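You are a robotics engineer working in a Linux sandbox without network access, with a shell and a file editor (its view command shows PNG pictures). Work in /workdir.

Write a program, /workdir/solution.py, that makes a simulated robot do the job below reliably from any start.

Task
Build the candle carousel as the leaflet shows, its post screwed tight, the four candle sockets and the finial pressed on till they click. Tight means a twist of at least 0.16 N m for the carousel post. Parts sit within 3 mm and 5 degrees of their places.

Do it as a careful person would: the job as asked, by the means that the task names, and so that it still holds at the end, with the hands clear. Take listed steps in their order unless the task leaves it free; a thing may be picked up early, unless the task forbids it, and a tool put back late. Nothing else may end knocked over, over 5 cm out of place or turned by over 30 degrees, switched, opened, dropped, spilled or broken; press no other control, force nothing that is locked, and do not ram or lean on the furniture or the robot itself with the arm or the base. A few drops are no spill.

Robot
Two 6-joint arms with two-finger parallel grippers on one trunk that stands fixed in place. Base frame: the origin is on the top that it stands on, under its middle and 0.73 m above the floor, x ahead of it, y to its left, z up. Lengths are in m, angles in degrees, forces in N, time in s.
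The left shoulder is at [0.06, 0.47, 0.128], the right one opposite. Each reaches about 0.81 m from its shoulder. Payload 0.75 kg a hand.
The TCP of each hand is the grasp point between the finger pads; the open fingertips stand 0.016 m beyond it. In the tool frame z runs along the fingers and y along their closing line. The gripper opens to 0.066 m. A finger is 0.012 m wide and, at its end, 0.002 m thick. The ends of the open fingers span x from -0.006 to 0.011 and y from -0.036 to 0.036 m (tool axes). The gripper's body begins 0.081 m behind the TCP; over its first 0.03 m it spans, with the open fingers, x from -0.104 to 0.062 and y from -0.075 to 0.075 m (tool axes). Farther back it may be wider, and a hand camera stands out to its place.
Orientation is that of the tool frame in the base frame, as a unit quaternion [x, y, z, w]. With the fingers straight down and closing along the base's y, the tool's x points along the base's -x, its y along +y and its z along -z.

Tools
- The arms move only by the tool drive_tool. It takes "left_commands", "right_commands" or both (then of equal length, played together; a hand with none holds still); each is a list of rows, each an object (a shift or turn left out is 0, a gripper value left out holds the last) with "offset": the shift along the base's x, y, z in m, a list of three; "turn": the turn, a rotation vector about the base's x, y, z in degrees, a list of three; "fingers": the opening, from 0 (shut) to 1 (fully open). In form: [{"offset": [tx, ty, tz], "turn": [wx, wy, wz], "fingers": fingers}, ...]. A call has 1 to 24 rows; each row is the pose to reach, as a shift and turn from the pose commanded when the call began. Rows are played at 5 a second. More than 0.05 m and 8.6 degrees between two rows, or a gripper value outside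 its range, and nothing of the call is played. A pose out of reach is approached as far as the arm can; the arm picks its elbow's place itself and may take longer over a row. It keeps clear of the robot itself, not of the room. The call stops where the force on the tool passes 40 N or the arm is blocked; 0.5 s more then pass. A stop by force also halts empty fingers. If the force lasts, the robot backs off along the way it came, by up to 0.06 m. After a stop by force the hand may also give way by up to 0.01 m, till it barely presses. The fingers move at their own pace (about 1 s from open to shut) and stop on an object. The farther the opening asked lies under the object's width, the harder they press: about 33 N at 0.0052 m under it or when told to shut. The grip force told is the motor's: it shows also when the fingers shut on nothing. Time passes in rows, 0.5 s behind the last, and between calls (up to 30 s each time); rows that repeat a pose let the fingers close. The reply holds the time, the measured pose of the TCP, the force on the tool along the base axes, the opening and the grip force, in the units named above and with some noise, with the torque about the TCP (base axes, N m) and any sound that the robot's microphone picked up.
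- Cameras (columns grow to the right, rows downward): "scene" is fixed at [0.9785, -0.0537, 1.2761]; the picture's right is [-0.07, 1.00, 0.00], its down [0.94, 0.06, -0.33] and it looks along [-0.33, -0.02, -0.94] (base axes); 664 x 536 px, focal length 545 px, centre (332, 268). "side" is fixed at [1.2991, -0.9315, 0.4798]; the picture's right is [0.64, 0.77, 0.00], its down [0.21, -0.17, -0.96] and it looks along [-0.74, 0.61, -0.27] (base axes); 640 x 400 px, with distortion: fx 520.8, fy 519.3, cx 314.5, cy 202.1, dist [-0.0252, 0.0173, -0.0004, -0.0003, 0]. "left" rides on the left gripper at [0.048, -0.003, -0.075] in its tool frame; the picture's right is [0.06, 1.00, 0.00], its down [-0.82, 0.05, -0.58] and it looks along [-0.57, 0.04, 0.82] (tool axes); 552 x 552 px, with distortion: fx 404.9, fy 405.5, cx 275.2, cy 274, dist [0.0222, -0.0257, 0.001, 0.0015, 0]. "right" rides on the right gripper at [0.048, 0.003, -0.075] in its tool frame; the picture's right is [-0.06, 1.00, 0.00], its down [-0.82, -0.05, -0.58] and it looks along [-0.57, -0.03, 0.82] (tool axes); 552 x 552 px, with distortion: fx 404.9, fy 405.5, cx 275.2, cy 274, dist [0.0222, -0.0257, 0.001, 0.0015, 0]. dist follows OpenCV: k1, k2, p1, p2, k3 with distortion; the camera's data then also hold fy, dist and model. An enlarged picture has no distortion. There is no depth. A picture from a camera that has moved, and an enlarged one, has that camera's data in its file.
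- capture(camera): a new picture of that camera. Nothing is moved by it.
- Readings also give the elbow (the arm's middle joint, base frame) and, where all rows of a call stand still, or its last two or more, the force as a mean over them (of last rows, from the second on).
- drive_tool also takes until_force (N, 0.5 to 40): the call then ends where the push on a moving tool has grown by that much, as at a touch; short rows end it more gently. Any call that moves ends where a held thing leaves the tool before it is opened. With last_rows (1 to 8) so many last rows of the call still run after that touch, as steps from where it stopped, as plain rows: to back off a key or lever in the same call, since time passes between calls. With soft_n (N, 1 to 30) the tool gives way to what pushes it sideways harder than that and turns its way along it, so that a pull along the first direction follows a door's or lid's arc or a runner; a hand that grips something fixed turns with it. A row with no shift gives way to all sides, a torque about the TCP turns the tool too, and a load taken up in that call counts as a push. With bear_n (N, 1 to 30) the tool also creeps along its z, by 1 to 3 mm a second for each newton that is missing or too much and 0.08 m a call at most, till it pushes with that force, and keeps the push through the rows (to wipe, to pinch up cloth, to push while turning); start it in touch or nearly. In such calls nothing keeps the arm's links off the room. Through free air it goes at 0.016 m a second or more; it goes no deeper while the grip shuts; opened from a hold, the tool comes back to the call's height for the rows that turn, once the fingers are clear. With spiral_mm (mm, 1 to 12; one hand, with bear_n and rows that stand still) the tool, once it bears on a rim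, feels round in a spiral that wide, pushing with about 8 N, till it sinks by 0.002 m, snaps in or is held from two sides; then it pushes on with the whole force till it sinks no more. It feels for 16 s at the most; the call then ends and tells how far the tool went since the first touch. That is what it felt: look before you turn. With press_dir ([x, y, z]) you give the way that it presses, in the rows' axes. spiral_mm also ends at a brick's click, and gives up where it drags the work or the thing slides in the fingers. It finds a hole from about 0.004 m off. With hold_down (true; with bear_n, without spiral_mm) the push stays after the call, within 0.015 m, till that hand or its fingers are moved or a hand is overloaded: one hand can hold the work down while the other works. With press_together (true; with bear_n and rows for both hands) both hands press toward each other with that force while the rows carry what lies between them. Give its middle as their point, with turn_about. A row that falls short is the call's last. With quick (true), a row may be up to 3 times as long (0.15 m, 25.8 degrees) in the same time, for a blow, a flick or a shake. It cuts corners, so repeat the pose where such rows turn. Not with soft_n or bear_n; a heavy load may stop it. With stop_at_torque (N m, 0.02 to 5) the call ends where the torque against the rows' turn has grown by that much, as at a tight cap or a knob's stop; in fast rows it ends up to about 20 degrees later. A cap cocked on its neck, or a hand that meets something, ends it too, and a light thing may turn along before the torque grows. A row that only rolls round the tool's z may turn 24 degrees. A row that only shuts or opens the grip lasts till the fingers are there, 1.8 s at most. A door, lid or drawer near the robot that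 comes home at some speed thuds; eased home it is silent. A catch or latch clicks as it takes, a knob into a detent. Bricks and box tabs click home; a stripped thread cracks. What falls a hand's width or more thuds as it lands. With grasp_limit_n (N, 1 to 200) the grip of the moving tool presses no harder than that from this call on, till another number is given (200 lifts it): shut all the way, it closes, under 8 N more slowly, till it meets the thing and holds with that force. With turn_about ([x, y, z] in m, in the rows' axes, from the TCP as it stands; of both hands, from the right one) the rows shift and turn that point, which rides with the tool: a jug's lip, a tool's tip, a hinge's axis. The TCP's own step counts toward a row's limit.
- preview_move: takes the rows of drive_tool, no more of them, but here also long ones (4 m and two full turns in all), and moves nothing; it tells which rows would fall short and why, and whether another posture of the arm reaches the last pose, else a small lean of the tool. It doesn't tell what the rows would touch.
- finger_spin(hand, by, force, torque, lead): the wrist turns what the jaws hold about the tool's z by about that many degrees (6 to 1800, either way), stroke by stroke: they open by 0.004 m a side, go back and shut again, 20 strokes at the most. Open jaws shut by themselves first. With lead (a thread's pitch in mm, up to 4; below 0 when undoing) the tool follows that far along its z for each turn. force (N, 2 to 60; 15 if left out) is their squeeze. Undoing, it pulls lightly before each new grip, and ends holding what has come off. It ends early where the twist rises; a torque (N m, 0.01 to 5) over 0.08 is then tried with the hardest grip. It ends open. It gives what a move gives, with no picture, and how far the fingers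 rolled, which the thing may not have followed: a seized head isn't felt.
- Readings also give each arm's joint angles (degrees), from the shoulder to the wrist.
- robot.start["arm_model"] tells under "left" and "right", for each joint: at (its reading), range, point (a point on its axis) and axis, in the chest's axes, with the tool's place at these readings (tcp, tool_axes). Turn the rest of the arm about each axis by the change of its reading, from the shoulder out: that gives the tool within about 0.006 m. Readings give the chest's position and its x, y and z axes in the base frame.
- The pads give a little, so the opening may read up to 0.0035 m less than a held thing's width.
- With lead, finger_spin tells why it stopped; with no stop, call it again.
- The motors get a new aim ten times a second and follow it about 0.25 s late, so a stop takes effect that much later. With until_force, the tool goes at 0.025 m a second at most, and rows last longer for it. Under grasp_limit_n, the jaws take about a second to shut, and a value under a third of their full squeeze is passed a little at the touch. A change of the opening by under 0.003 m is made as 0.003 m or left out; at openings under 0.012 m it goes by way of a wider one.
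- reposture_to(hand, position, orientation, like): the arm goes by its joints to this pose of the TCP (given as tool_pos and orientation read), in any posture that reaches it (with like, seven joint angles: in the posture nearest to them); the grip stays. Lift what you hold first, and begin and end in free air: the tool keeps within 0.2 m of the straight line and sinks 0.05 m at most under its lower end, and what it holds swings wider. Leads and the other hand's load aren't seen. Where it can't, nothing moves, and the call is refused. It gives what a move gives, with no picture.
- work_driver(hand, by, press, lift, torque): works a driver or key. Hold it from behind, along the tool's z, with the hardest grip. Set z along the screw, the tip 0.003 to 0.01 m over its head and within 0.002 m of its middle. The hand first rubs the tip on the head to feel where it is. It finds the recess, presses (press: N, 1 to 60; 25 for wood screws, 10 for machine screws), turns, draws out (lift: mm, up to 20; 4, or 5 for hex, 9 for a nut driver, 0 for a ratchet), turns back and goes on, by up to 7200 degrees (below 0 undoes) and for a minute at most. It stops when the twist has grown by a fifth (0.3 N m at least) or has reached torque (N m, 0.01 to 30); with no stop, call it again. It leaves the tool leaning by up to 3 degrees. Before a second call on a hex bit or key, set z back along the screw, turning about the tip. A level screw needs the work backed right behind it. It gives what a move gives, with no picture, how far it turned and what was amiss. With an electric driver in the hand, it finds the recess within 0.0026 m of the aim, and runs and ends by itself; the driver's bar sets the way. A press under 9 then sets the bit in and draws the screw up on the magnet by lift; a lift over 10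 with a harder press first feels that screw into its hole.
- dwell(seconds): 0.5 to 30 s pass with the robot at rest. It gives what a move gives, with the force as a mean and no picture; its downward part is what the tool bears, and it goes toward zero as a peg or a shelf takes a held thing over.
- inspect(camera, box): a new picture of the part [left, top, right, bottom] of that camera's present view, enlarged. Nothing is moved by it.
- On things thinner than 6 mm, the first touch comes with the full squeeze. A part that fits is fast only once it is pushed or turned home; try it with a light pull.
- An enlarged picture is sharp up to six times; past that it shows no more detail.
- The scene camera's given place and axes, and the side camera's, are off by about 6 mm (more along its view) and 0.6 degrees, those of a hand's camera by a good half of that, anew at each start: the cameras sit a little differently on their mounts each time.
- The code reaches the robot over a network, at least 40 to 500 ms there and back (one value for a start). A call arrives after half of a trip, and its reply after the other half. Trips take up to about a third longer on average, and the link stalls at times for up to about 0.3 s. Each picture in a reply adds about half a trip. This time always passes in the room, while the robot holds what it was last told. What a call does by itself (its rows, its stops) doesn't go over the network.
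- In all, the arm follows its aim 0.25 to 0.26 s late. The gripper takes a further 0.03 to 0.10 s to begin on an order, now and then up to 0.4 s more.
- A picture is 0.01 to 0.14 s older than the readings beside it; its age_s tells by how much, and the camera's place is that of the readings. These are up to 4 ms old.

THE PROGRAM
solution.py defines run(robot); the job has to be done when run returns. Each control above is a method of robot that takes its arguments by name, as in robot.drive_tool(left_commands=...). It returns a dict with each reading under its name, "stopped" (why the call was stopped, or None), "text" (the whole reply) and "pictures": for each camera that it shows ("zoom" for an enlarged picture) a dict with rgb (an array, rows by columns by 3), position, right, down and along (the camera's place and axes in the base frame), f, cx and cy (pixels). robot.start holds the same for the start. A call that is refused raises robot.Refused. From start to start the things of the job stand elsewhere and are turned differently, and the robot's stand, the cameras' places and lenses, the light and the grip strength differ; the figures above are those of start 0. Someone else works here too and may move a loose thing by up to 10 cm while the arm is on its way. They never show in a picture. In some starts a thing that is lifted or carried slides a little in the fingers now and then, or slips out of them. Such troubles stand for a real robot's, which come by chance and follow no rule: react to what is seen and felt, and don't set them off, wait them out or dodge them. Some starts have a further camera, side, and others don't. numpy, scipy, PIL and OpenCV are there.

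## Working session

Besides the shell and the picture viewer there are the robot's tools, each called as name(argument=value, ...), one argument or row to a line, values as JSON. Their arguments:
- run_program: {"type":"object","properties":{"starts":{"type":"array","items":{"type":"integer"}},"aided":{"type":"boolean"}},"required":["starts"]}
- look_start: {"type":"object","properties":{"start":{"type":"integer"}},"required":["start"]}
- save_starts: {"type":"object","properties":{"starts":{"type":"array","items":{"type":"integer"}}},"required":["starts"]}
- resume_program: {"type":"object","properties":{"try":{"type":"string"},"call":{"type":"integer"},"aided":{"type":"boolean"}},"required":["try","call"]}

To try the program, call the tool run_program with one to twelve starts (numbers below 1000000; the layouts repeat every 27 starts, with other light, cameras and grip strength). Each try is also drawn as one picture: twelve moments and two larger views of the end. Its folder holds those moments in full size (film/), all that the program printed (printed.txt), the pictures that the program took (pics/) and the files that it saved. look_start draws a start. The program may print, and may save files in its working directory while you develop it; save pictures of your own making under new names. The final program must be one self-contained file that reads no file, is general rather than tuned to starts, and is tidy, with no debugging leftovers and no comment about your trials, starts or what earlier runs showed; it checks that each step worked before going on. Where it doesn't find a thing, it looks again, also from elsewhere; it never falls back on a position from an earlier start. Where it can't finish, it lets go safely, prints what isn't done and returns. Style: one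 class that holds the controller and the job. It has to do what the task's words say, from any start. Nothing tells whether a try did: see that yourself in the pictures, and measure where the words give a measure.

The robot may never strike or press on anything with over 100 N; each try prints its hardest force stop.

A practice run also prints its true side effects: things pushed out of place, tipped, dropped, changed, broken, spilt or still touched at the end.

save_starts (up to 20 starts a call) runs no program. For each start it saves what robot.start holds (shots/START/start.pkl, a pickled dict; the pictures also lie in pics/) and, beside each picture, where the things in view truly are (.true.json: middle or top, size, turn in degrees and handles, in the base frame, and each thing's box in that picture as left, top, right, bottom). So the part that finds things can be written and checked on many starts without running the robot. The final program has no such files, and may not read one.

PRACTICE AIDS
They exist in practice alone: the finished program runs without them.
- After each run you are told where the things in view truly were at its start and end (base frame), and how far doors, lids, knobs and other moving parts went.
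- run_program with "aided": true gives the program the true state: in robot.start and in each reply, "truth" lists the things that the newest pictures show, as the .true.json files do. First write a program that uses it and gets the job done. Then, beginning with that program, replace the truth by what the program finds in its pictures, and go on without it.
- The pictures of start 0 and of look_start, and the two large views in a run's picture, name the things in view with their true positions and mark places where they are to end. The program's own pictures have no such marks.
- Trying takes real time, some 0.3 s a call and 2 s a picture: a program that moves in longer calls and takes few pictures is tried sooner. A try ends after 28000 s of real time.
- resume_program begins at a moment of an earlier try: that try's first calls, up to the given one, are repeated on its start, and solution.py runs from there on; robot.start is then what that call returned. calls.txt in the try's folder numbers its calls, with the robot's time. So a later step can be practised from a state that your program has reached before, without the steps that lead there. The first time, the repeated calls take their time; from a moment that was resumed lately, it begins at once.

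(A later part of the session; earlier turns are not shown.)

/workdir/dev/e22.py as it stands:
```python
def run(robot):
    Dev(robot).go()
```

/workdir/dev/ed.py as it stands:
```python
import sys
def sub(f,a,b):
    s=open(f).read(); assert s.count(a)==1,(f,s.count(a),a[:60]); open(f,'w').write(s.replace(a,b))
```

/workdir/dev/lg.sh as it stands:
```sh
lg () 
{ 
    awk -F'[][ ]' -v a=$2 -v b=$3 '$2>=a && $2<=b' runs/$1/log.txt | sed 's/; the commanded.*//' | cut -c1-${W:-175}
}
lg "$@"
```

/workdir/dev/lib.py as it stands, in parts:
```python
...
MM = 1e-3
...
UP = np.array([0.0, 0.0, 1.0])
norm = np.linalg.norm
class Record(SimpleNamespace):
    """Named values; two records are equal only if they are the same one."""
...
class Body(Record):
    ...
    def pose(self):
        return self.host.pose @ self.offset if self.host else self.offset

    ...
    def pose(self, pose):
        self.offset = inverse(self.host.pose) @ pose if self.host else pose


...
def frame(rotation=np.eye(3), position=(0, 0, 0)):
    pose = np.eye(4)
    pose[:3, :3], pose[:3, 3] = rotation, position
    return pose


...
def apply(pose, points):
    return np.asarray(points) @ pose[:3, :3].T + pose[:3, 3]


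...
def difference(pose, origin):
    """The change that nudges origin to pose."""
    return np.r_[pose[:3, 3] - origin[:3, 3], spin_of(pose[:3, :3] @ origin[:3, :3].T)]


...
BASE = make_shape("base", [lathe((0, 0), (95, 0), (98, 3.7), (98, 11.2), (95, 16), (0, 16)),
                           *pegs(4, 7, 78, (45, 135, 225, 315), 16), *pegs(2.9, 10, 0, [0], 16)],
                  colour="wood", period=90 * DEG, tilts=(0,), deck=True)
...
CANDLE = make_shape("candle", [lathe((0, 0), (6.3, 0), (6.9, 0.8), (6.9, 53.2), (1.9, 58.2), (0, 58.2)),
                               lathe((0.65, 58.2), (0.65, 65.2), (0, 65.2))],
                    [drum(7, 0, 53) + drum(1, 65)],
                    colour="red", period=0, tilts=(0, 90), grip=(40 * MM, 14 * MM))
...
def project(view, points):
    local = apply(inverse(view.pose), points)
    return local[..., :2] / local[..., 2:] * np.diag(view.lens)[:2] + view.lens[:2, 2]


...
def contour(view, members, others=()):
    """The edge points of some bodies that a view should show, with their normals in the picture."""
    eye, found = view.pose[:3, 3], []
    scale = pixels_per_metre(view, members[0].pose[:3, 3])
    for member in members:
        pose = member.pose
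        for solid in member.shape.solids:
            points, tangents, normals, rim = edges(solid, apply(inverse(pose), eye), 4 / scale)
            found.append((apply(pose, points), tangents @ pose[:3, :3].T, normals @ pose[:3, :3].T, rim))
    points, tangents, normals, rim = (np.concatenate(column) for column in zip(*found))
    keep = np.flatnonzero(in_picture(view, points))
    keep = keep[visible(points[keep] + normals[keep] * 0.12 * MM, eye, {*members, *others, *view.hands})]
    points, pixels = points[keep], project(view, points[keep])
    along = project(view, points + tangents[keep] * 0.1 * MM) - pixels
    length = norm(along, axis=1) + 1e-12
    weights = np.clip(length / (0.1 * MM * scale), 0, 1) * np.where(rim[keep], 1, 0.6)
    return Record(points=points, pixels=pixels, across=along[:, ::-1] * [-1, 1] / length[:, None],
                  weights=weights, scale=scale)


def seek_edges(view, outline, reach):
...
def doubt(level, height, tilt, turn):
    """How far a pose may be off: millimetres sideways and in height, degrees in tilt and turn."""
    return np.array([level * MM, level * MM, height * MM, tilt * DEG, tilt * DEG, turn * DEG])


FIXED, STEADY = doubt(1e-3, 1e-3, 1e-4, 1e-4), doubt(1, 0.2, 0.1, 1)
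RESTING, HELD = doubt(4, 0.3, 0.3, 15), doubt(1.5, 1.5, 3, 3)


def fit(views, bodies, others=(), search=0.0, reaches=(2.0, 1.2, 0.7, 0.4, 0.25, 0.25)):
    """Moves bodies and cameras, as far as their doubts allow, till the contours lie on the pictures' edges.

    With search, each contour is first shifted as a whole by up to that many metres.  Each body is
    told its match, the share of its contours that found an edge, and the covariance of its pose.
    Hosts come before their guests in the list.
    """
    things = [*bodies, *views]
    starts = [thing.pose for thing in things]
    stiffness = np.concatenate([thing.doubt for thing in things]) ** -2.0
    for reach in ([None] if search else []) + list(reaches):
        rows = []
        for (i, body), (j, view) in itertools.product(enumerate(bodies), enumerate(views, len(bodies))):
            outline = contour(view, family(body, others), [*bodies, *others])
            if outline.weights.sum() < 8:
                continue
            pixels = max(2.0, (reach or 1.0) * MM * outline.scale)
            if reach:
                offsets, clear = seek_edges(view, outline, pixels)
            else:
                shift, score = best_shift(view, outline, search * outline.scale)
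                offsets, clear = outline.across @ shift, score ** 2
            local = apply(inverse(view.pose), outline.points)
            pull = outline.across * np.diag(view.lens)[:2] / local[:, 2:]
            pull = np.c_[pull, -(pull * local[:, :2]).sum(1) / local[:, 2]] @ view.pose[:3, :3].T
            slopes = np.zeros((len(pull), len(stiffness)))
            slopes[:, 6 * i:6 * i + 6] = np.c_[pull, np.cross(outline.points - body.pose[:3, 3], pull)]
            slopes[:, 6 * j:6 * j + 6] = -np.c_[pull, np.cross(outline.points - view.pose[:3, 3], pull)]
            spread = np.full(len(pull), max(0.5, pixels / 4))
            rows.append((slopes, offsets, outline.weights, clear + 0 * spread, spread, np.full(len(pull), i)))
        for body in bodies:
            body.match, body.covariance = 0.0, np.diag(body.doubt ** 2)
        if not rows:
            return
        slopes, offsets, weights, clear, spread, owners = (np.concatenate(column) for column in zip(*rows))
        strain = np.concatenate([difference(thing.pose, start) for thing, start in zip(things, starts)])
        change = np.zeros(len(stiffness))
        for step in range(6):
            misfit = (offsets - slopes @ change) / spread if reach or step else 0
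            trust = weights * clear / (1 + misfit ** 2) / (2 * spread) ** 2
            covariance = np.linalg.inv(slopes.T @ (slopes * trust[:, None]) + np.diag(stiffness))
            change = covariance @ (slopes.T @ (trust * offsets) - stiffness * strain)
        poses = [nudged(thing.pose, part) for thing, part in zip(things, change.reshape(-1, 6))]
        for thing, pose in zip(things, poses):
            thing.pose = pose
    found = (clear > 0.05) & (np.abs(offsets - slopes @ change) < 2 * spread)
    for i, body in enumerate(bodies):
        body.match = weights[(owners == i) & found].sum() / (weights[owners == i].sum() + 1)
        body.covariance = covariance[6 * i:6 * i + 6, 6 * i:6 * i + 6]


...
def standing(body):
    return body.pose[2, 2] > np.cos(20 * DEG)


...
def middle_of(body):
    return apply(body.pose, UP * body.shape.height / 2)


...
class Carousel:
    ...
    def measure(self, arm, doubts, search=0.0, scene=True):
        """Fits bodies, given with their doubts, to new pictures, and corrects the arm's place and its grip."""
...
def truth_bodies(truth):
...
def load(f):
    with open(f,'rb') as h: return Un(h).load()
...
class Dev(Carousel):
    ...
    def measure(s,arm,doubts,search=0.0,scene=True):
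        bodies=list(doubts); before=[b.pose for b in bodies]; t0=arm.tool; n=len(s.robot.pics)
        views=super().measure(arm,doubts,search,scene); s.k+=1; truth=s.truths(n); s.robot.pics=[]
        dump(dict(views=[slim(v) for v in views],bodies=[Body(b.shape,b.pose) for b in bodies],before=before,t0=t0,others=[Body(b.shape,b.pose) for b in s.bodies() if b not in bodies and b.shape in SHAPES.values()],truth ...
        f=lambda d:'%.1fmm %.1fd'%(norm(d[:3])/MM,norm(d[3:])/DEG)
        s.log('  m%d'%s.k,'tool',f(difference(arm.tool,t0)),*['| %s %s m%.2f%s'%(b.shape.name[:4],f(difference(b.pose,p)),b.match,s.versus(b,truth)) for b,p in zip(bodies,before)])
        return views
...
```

View /tmp/m.png

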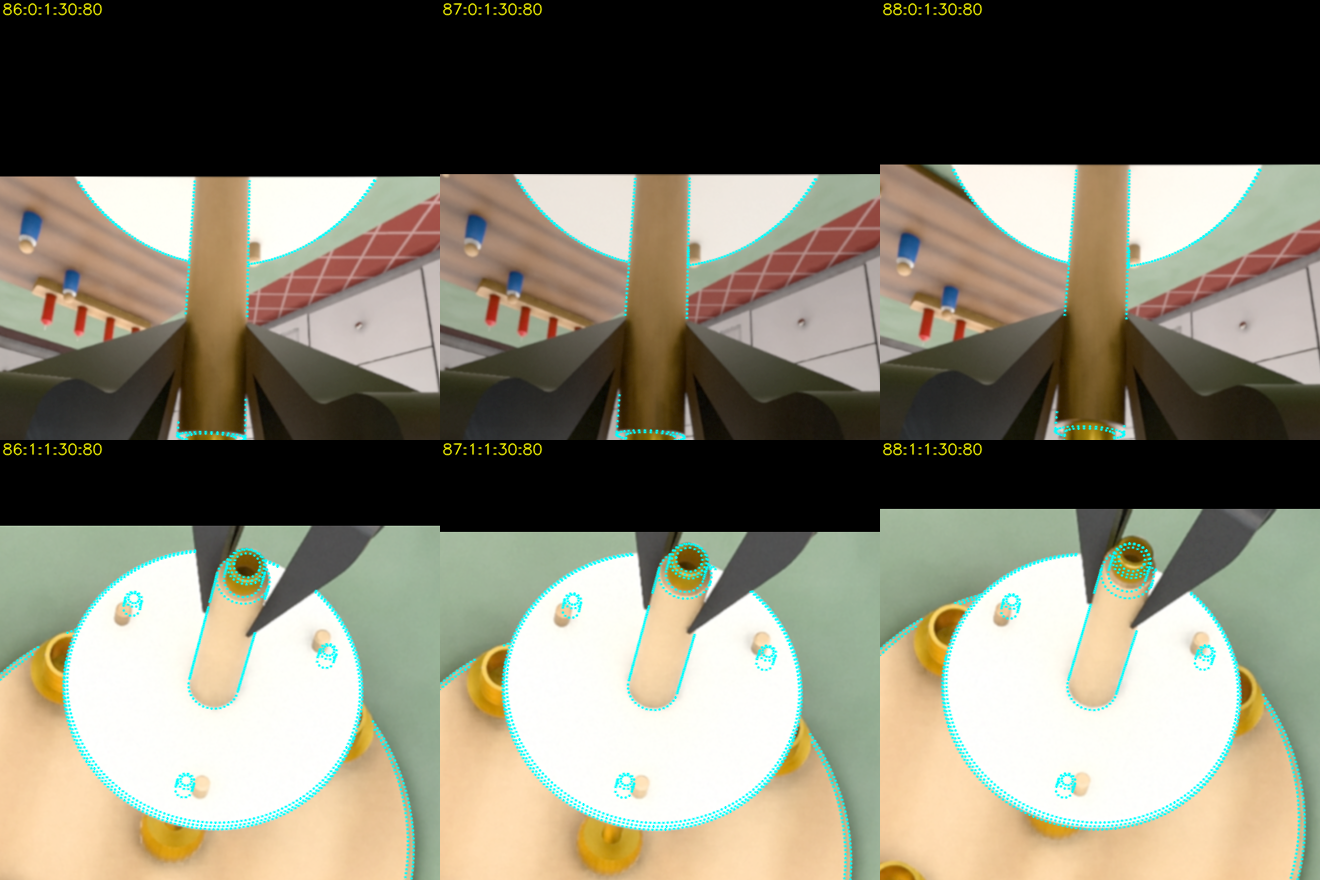

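```bash
cd /workdir/dev; ./lg.sh 033_start41 820 887 | cut -c1-150 | tail -9; python - <<'E'
from ed import sub
sub('p3.py','''    weights = np.clip(length / (0.1 * MM * scale), 0, 1) * np.where(rim[keep], 1, 0.6)
    return Record(points=points, pixels=pixels, across=along[:, ::-1] * [-1, 1] / length[:, None],
                  weights=weights, scale=scale)
''','''    weights = np.clip(length / (0.1 * MM * scale), 0, 1) * np.where(rim[keep], 1, 0.6)
    across = along[:, ::-1] * [-1, 1] / length[:, None]
    outward = np.sign(((project(view, points + normals[keep] * 0.1 * MM) - pixels) * across).sum(1)) * rim[keep]
    return Record(points=points, pixels=pixels, across=across, outward=outward, weights=weights, scale=scale)
''')
sub('p3.py','''    told its match, the share of its contours that found an edge, and the covariance of its pose.
    Hosts come before their guests in the list.
    """
    things = [*bodies, *views]
    starts = [thing.pose for thing in things]
    stiffness = np.concatenate([thing.doubt for thing in things]) ** -2.0
''','''    told its match, the share of its contours that found an edge, and the covariance of its pose.
    In each view a silhouette may swell or shrink a little, as it does with the light.
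    Hosts come before their guests in the list.
    """
    things = [*bodies, *views]
    starts, swells = [thing.pose for thing in things], np.zeros(len(bodies) * len(views))
    stiffness = np.concatenate([*(thing.doubt for thing in things), swells + SWELL]) ** -2.0
''')
sub('p3.py','''        for (i, body), (j, view) in itertools.product(enumerate(bodies), enumerate(views, len(bodies))):
''','''        pairs = itertools.product(enumerate(bodies), enumerate(views, len(bodies)))
        for k, ((i, body), (j, view)) in enumerate(pairs, 6 * len(things)):
''')
sub('p3.py','''            spread = np.full(len(pull), max(0.5, pixels / 4))
''','''            slopes[:, k] = outline.outward
            spread = np.full(len(pull), max(0.5, pixels / 4))
''')
sub('p3.py','''        strain = np.concatenate([difference(thing.pose, start) for thing, start in zip(things, starts)])
''','''        strain = np.concatenate([*(difference(thing.pose, start) for thing, start in zip(things, starts)), swells])
''')
sub('p3.py','''zip(things, change.reshape(-1, 6))]''','''zip(things, change[:6 * len(things)].reshape(-1, 6))]''')
sub('p3.py','''RESTING, HELD = doubt(4, 0.3, 0.3, 15), doubt(1.5, 1.5, 3, 3)
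''','''RESTING, HELD = doubt(4, 0.3, 0.3, 15), doubt(1.5, 1.5, 3, 3)
SWELL = 0.4  # pixels
''')
E
./mk e22.py; cat > t_sw.py <<'E'
import sys,glob,collections
import lib
from lib import *
# repeat the fits of measure() three times from the true pose; error against the truth for several swells
rng=np.random.default_rng(0); out=collections.defaultdict(list); SW=[1e-4,.2,.4,.8]
for r in sys.argv[1:]:
    r='runs/033_start'+r; off=None
    for f in sorted(glob.glob(r+'/m*.pkl')):
        m=load(f); T=truth_bodies(m['truth']); B=m['bodies']
        tr=lambda b:min([t for t in T if t.shape is b.shape],key=lambda t:norm(middle_of(t)-middle_of(b)),default=None)
        for b in B:
            if b.shape is BASE and tr(b) and abs((middle_of(b)-middle_of(tr(b)))[2])<.0004: off=middle_of(b)-middle_of(tr(b))
        b=B[-1]; t=tr(b)
        if off is None or t is None or b.shape is BASE or not standing(t): continue
        if rng.random()>{'socket':.15,'candle':.2,'figure':.25,'post':.25}.get(b.shape.name,1): continue
        z=.0295 if b.shape is CANDLE else b.shape.height/2; c=apply(t.pose,UP*z)+off
        if norm(c-apply(b.pose,UP*z))>.012: continue
        V=m['views']; P=[v.pose for v in V]; A=[a.pose for a in B]
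        for v in V: v.image=v.image.astype(np.float32)
        row=[]
        for sw in SW:
            lib.SWELL=sw
            for v,p in zip(V,P): v.pose=p; v.doubt=FIXED
            V[0].doubt=doubt(1,1,.25,.25)
            for a,p in zip(B,A): a.pose=p; a.doubt=STEADY
            b.pose=frame(A[-1][:3,:3],c-A[-1][:3,2]*z); b.doubt=HELD
            for k in range(2): fit(V,B,m['others'])
            e=(apply(b.pose,UP*z)-c)/MM; row.append([norm(e[:2]),e[2],b.match])
        out[b.shape.name,len(V),len(B)].append(row)
for k in sorted(out):
    a=np.array(out[k]); print('%-22s'%(k,),'%3d'%len(a),' | '.join('lat %.2f z %+.2f(%.2f) m%.2f'%(np.sqrt((a[:,i,0]**2).mean()),a[:,i,1].mean(),a[:,i,1].std(),a[:,i,2].mean()) for i in range(len(SW))))
E
(OMP_NUM_THREADS=1 python t_sw.py 13 31 32 37 > /tmp/s1.txt 2>&1 &); OMP_NUM_THREADS=1 timeout 560 python t_sw.py 38 39 41 42; sleep 15; echo; cat /tmp/s1.txt
```

```text
[829 3343s]   lowered 4 calls [  0.3   0.6 133.3  -0.2  -0.    0.1]
[831 3348s]   m82 tool 0.8mm 0.3d | base 0.2mm 0.0d m0.84 vs(-1.6 -3.8 0.6 t0/0 y-0) | turn 2.9mm 1.9d m0.60 vs(1.4 -6.1 6.7 t2/0 y-9)
[834 3355s]   m83 tool 0.9mm 0.2d | base 0.1mm 0.0d m0.84 vs(-1.7 -3.8 0.7 t0/0 y-0) | turn 1.1mm 0.4d m0.64 vs(1.7 -5.5 7.5 t3/0 y-9)
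[841 3369s]   m84 tool 1.7mm 0.1d | base 0.1mm 0.0d m0.85 vs(-1.7 -3.7 0.7 t0/0 y-0) | turn 1.1mm 0.8d m0.61 vs(1.2 -5.5 5.4 t1/0 y-8)
[887 3520s]   lowered 40 calls [ 0.6 -0.2  7.1 -0.1 -0.2  0.1]
('candle', 1, 1)         7 lat 0.77 z +0.60(1.15) m0.82 | lat 0.72 z +0.70(1.06) m0.82 | lat 0.68 z +0.84(0.92) m0.82 | lat 0.68 z +0.97(0.76) m0.83
('candle', 2, 2)        17 lat 1.82 z -0.14(0.69) m0.78 | lat 1.53 z -0.05(0.58) m0.79 | lat 1.05 z +0.15(0.46) m0.80 | lat 0.75 z +0.37(0.43) m0.81
('figure', 1, 1)        10 lat 0.81 z -0.36(0.39) m0.85 | lat 0.66 z -0.11(0.37) m0.85 | lat 0.66 z +0.33(0.37) m0.86 | lat 0.99 z +0.84(0.31) m0.86
('figure', 2, 2)         7 lat 0.69 z +1.57(0.77) m0.74 | lat 0.70 z +1.50(0.75) m0.76 | lat 0.74 z +1.36(0.79) m0.76 | lat 0.80 z +1.28(0.82) m0.75
('finial', 1, 2)         4 lat 0.36 z -0.01(0.30) m0.90 | lat 0.29 z +0.17(0.28) m0.89 | lat 0.34 z +0.39(0.23) m0.89 | lat 0.48 z +0.58(0.21) m0.89
('finial', 2, 2)        25 lat 0.72 z +0.19(0.43) m0.83 | lat 0.72 z +0.24(0.45) m0.83 | lat 0.72 z +0.27(0.48) m0.84 | lat 0.73 z +0.28(0.52) m0.84
('post', 1, 2)          22 lat 0.80 z +0.23(0.41) m0.88 | lat 0.78 z +0.42(0.39) m0.88 | lat 0.84 z +0.65(0.58) m0.89 | lat 0.98 z +0.73(0.64) m0.89
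('post', 2, 2)           7 lat 0.47 z +0.10(0.28) m0.83 | lat 0.41 z +0.15(0.36) m0.83 | lat 0.42 z +0.19(0.43) m0.83 | lat 0.48 z +0.20(0.54) m0.84
('socket', 1, 1)         1 lat 1.46 z -0.20(0.00) m0.82 | lat 1.42 z -0.16(0.00) m0.83 | lat 1.40 z -0.13(0.00) m0.83 | lat 1.39 z -0.12(0.00) m0.83
('socket', 1, 2)         3 lat 0.68 z -0.68(0.23) m0.87 | lat 0.70 z -0.53(0.31) m0.87 | lat 0.71 z -0.48(0.37) m0.87 | lat 0.70 z -0.44(0.39) m0.86
('socket', 2, 2)        20 lat 0.64 z -0.07(0.38) m0.88 | lat 0.63 z +0.00(0.38) m0.88 | lat 0.64 z +0.02(0.40) m0.89 | lat 0.64 z +0.01(0.43) m0.89
('turntable', 1, 1)     13 lat 1.77 z -0.36(0.45) m0.85 | lat 1.85 z -0.21(0.43) m0.86 | lat 1.86 z -0.07(0.42) m0.86 | lat 1.87 z -0.01(0.43) m0.87
('turntable', 2, 2)     36 lat 2.06 z +2.80(2.05) m0.61 | lat 2.02 z +2.83(1.69) m0.61 | lat 2.03 z +2.90(1.65) m0.61 | lat 2.02 z +2.92(1.60) m0.62
('wheel', 1, 1)         11 lat 1.30 z +0.09(0.19) m0.85 | lat 1.36 z +0.18(0.13) m0.86 | lat 1.37 z +0.19(0.13) m0.86 | lat 1.37 z +0.19(0.13) m0.86
('wheel', 2, 2)         18 lat 0.76 z +0.06(0.62) m0.82 | lat 0.72 z +0.58(0.54) m0.85 | lat 0.72 z +0.60(0.54) m0.85 | lat 0.72 z +0.62(0.56) m0.85

('candle', 1, 1)         6 lat 2.34 z -0.40(1.24) m0.46 | lat 2.17 z -0.35(1.10) m0.48 | lat 2.18 z -0.23(0.85) m0.51 | lat 2.06 z -0.02(0.50) m0.56
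('candle', 2, 2)        12 lat 0.80 z +0.31(0.29) m0.84 | lat 0.81 z +0.25(0.31) m0.85 | lat 0.83 z +0.25(0.34) m0.85 | lat 0.84 z +0.27(0.38) m0.86
('figure', 1, 1)         4 lat 1.83 z -1.08(0.28) m0.76 | lat 1.72 z -0.99(0.41) m0.76 | lat 1.60 z -0.84(0.62) m0.77 | lat 1.52 z -0.64(0.88) m0.76
('figure', 2, 2)        13 lat 0.93 z +0.86(0.77) m0.78 | lat 0.90 z +0.92(0.80) m0.81 | lat 0.89 z +0.91(0.77) m0.81 | lat 0.98 z +0.73(0.76) m0.81
('finial', 1, 2)         4 lat 0.32 z -0.08(0.23) m0.90 | lat 0.27 z +0.02(0.24) m0.90 | lat 0.28 z +0.14(0.26) m0.90 | lat 0.33 z +0.25(0.29) m0.90
('finial', 2, 2)        27 lat 0.65 z +0.23(0.35) m0.87 | lat 0.64 z +0.27(0.35) m0.88 | lat 0.63 z +0.31(0.36) m0.88 | lat 0.63 z +0.33(0.37) m0.88
('post', 1, 1)           1 lat 0.99 z -0.19(0.00) m0.93 | lat 1.28 z -0.14(0.00) m0.92 | lat 1.32 z -0.13(0.00) m0.91 | lat 1.33 z -0.13(0.00) m0.91
('post', 1, 2)          20 lat 1.24 z +0.21(0.40) m0.90 | lat 1.28 z +0.26(0.41) m0.91 | lat 1.29 z +0.28(0.42) m0.91 | lat 1.31 z +0.29(0.43) m0.91
('post', 2, 2)           8 lat 0.81 z +0.38(0.41) m0.81 | lat 0.82 z +0.31(0.44) m0.82 | lat 0.83 z +0.28(0.45) m0.82 | lat 0.82 z +0.19(0.49) m0.82
('socket', 1, 1)         4 lat 1.42 z -0.16(0.42) m0.84 | lat 1.40 z -0.07(0.46) m0.85 | lat 1.39 z -0.01(0.48) m0.85 | lat 1.38 z +0.03(0.48) m0.85
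('socket', 1, 2)         2 lat 0.40 z -0.36(0.22) m0.87 | lat 0.37 z -0.13(0.24) m0.87 | lat 0.36 z -0.02(0.26) m0.87 | lat 0.36 z +0.03(0.26) m0.87
('socket', 2, 2)        19 lat 0.68 z -0.17(0.36) m0.87 | lat 0.69 z -0.18(0.35) m0.87 | lat 0.70 z -0.19(0.36) m0.88 | lat 0.71 z -0.22(0.36) m0.88
('turntable', 1, 1)      8 lat 2.34 z -0.77(0.25) m0.88 | lat 2.24 z -0.55(0.25) m0.90 | lat 2.21 z -0.47(0.26) m0.90 | lat 2.19 z -0.44(0.26) m0.90
('turntable', 2, 2)     16 lat 1.30 z +1.13(1.61) m0.70 | lat 1.49 z +1.52(1.76) m0.71 | lat 1.53 z +1.62(1.77) m0.71 | lat 1.52 z +1.67(1.78) m0.71
('wheel', 1, 1)          8 lat 2.01 z -0.42(0.34) m0.82 | lat 2.05 z -0.21(0.27) m0.83 | lat 2.06 z -0.19(0.27) m0.83 | lat 2.06 z -0.19(0.27) m0.83
('wheel', 2, 2)         16 lat 0.85 z -0.06(0.35) m0.82 | lat 0.72 z +0.44(0.39) m0.85 | lat 0.72 z +0.46(0.41) m0.85 | lat 0.72 z +0.45(0.44) m0.86
```

```bash
cd /workdir/dev; ls -la; wc -l p*.py h0.py; cat mk
```

```text
total 516
drwxr-xr-x 4 agent agent   4096 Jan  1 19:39 .
drwxr-xr-x 7 agent agent   4096 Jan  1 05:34 ..
-rw-r--r-- 1 agent agent   1695 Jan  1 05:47 a1.py
-rw-r--r-- 1 agent agent   1740 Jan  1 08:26 a10.py
-rw-r--r-- 1 agent agent    332 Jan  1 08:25 a11.py
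-rw-r--r-- 1 agent agent   1078 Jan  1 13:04 a12.py
-rw-r--r-- 1 agent agent   1275 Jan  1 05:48 a2.py
-rw-r--r-- 1 agent agent   1760 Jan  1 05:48 a3.py
-rw-r--r-- 1 agent agent   2264 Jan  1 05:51 a4.py
-rw-r--r-- 1 agent agent   2017 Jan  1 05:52 a5.py
-rw-r--r-- 1 agent agent   1704 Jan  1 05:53 a6.py
-rw-r--r-- 1 agent agent   3010 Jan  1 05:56 a7.py
-rw-r--r-- 1 agent agent    724 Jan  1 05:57 a8.py
-rw-r--r-- 1 agent agent    978 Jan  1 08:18 a9.py
drwxr-xr-x 2 agent agent   4096 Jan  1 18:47 bak5
-rw-r--r-- 1 agent agent   3151 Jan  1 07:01 core0.py
-rw-r--r-- 1 agent agent   1572 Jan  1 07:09 dbg.py
-rw-r--r-- 1 agent agent   1194 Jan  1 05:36 e1.py
-rw-r--r-- 1 agent agent   1330 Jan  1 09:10 e10.py
-rw-r--r-- 1 agent agent   1594 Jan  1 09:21 e11.py
-rw-r--r-- 1 agent agent   1485 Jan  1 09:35 e12.py
-rw-r--r-- 1 agent agent   1160 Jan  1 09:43 e13.py
-rw-r--r-- 1 agent agent   1531 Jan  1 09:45 e14.py
-rw-r--r-- 1 agent agent   1188 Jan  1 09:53 e15.py
-rw-r--r-- 1 agent agent   1216 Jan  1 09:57 e16.py
-rw-r--r-- 1 agent agent    810 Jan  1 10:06 e17.py
-rw-r--r-- 1 agent agent   2586 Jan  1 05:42 e2.py
-rw-r--r-- 1 agent agent     46 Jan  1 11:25 e20.py
-rw-r--r-- 1 agent agent     81 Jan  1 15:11 e21.py
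-rw-r--r-- 1 agent agent     36 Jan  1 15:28 e22.py
-rw-r--r-- 1 agent agent   2730 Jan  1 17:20 e23.py
-rw-r--r-- 1 agent agent   1208 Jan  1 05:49 e3.py
-rw-r--r-- 1 agent agent   2238 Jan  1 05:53 e4.py
-rw-r--r-- 1 agent agent   1707 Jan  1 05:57 e5.py
-rw-r--r-- 1 agent agent   1379 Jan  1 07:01 e6.py
-rw-r--r-- 1 agent agent    840 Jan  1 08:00 e7.py
-rw-r--r-- 1 agent agent    735 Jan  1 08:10 e8.py
-rw-r--r-- 1 agent agent   1571 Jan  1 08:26 e9.py
-rw-r--r-- 1 agent agent    127 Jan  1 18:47 ed.py
-rw-r--r-- 1 agent agent   9778 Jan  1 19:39 h0.py
-rwxr-xr-x 1 agent agent    137 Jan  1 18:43 lg.sh
-rw-r--r-- 1 agent agent 108735 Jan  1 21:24 lib.py
-rwxr-xr-x 1 agent agent    173 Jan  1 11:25 mk
-rw-r--r-- 1 agent agent    721 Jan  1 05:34 mont.py
drwxr-xr-x 2 agent agent   4096 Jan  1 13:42 old
-rw-r--r-- 1 agent agent  13671 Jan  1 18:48 p1.py
-rw-r--r-- 1 agent agent   7400 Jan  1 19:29 p2.py
-rw-r--r-- 1 agent agent   9681 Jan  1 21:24 p3.py
-rw-r--r-- 1 agent agent  13876 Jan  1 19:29 p4.py
-rw-r--r-- 1 agent agent   9423 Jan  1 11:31 p5.py
-rw-r--r-- 1 agent agent   5577 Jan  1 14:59 p6.py
-rw-r--r-- 1 agent agent  15578 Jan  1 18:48 p7.py
-rw-r--r-- 1 agent agent  16578 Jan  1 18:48 p8.py
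-rw-r--r-- 1 agent agent   7173 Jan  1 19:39 p9.py
lrwxrwxrwx 1 agent agent      7 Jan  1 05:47 runs -> ../runs
lrwxrwxrwx 1 agent agent      8 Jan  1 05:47 shots -> ../shots
-rw-r--r-- 1 agent agent    719 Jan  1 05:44 showlog.py
-rwxr-xr-x 1 agent agent    312 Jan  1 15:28 sm.sh
-rw-r--r-- 1 agent agent   1610 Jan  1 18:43 st.py
-rw-r--r-- 1 agent agent    397 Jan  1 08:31 t1.py
-rw-r--r-- 1 agent agent   1027 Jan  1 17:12 t_13.py
-rw-r--r-- 1 agent agent   1296 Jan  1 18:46 t_bias.py
-rw-r--r-- 1 agent agent   1676 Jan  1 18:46 t_bias2.py
-rw-r--r-- 1 agent agent    668 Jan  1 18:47 t_bias3.py
-rw-r--r-- 1 agent agent    697 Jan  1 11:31 t_br.py
-rw-r--r-- 1 agent agent   1755 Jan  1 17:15 t_cand.py
-rw-r--r-- 1 agent agent   1566 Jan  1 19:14 t_held.py
-rw-r--r-- 1 agent agent    967 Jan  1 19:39 t_j.py
-rw-r--r-- 1 agent agent   1913 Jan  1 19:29 t_job.py
-rw-r--r-- 1 agent agent    458 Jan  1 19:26 t_l3.py
-rw-r--r-- 1 agent agent   1254 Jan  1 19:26 t_l4.py
-rw-r--r-- 1 agent agent   1756 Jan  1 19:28 t_l5.py
-rw-r--r-- 1 agent agent    942 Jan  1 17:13 t_lf.py
-rw-r--r-- 1 agent agent   1024 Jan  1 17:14 t_lf2.py
-rw-r--r-- 1 agent agent   2027 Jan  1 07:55 t_plan.py
-rw-r--r-- 1 agent agent   1675 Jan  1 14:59 t_sp2.py
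-rw-r--r-- 1 agent agent   1265 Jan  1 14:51 t_spot.py
-rw-r--r-- 1 agent agent   1848 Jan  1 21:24 t_sw.py
-rw-r--r-- 1 agent agent   9405 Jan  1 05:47 vis.py
-rw-r--r-- 1 agent agent   1027 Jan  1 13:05 vm.py
-rw-r--r-- 1 agent agent   4077 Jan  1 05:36 xlib.py
   320 p1.py
   114 p2.py
   173 p3.py
   251 p4.py
   191 p5.py
   103 p6.py
   284 p7.py
   302 p8.py
   134 p9.py
   146 h0.py
  2018 total
#!/bin/bash
cd /workdir/dev; cat p1.py p2.py p3.py p4.py p5.py p6.py p7.py p8.py p9.py h0.py > lib.py; [ -n "$1" ] && cat lib.py $1 > ../solution.py; python -c "import lib"
```

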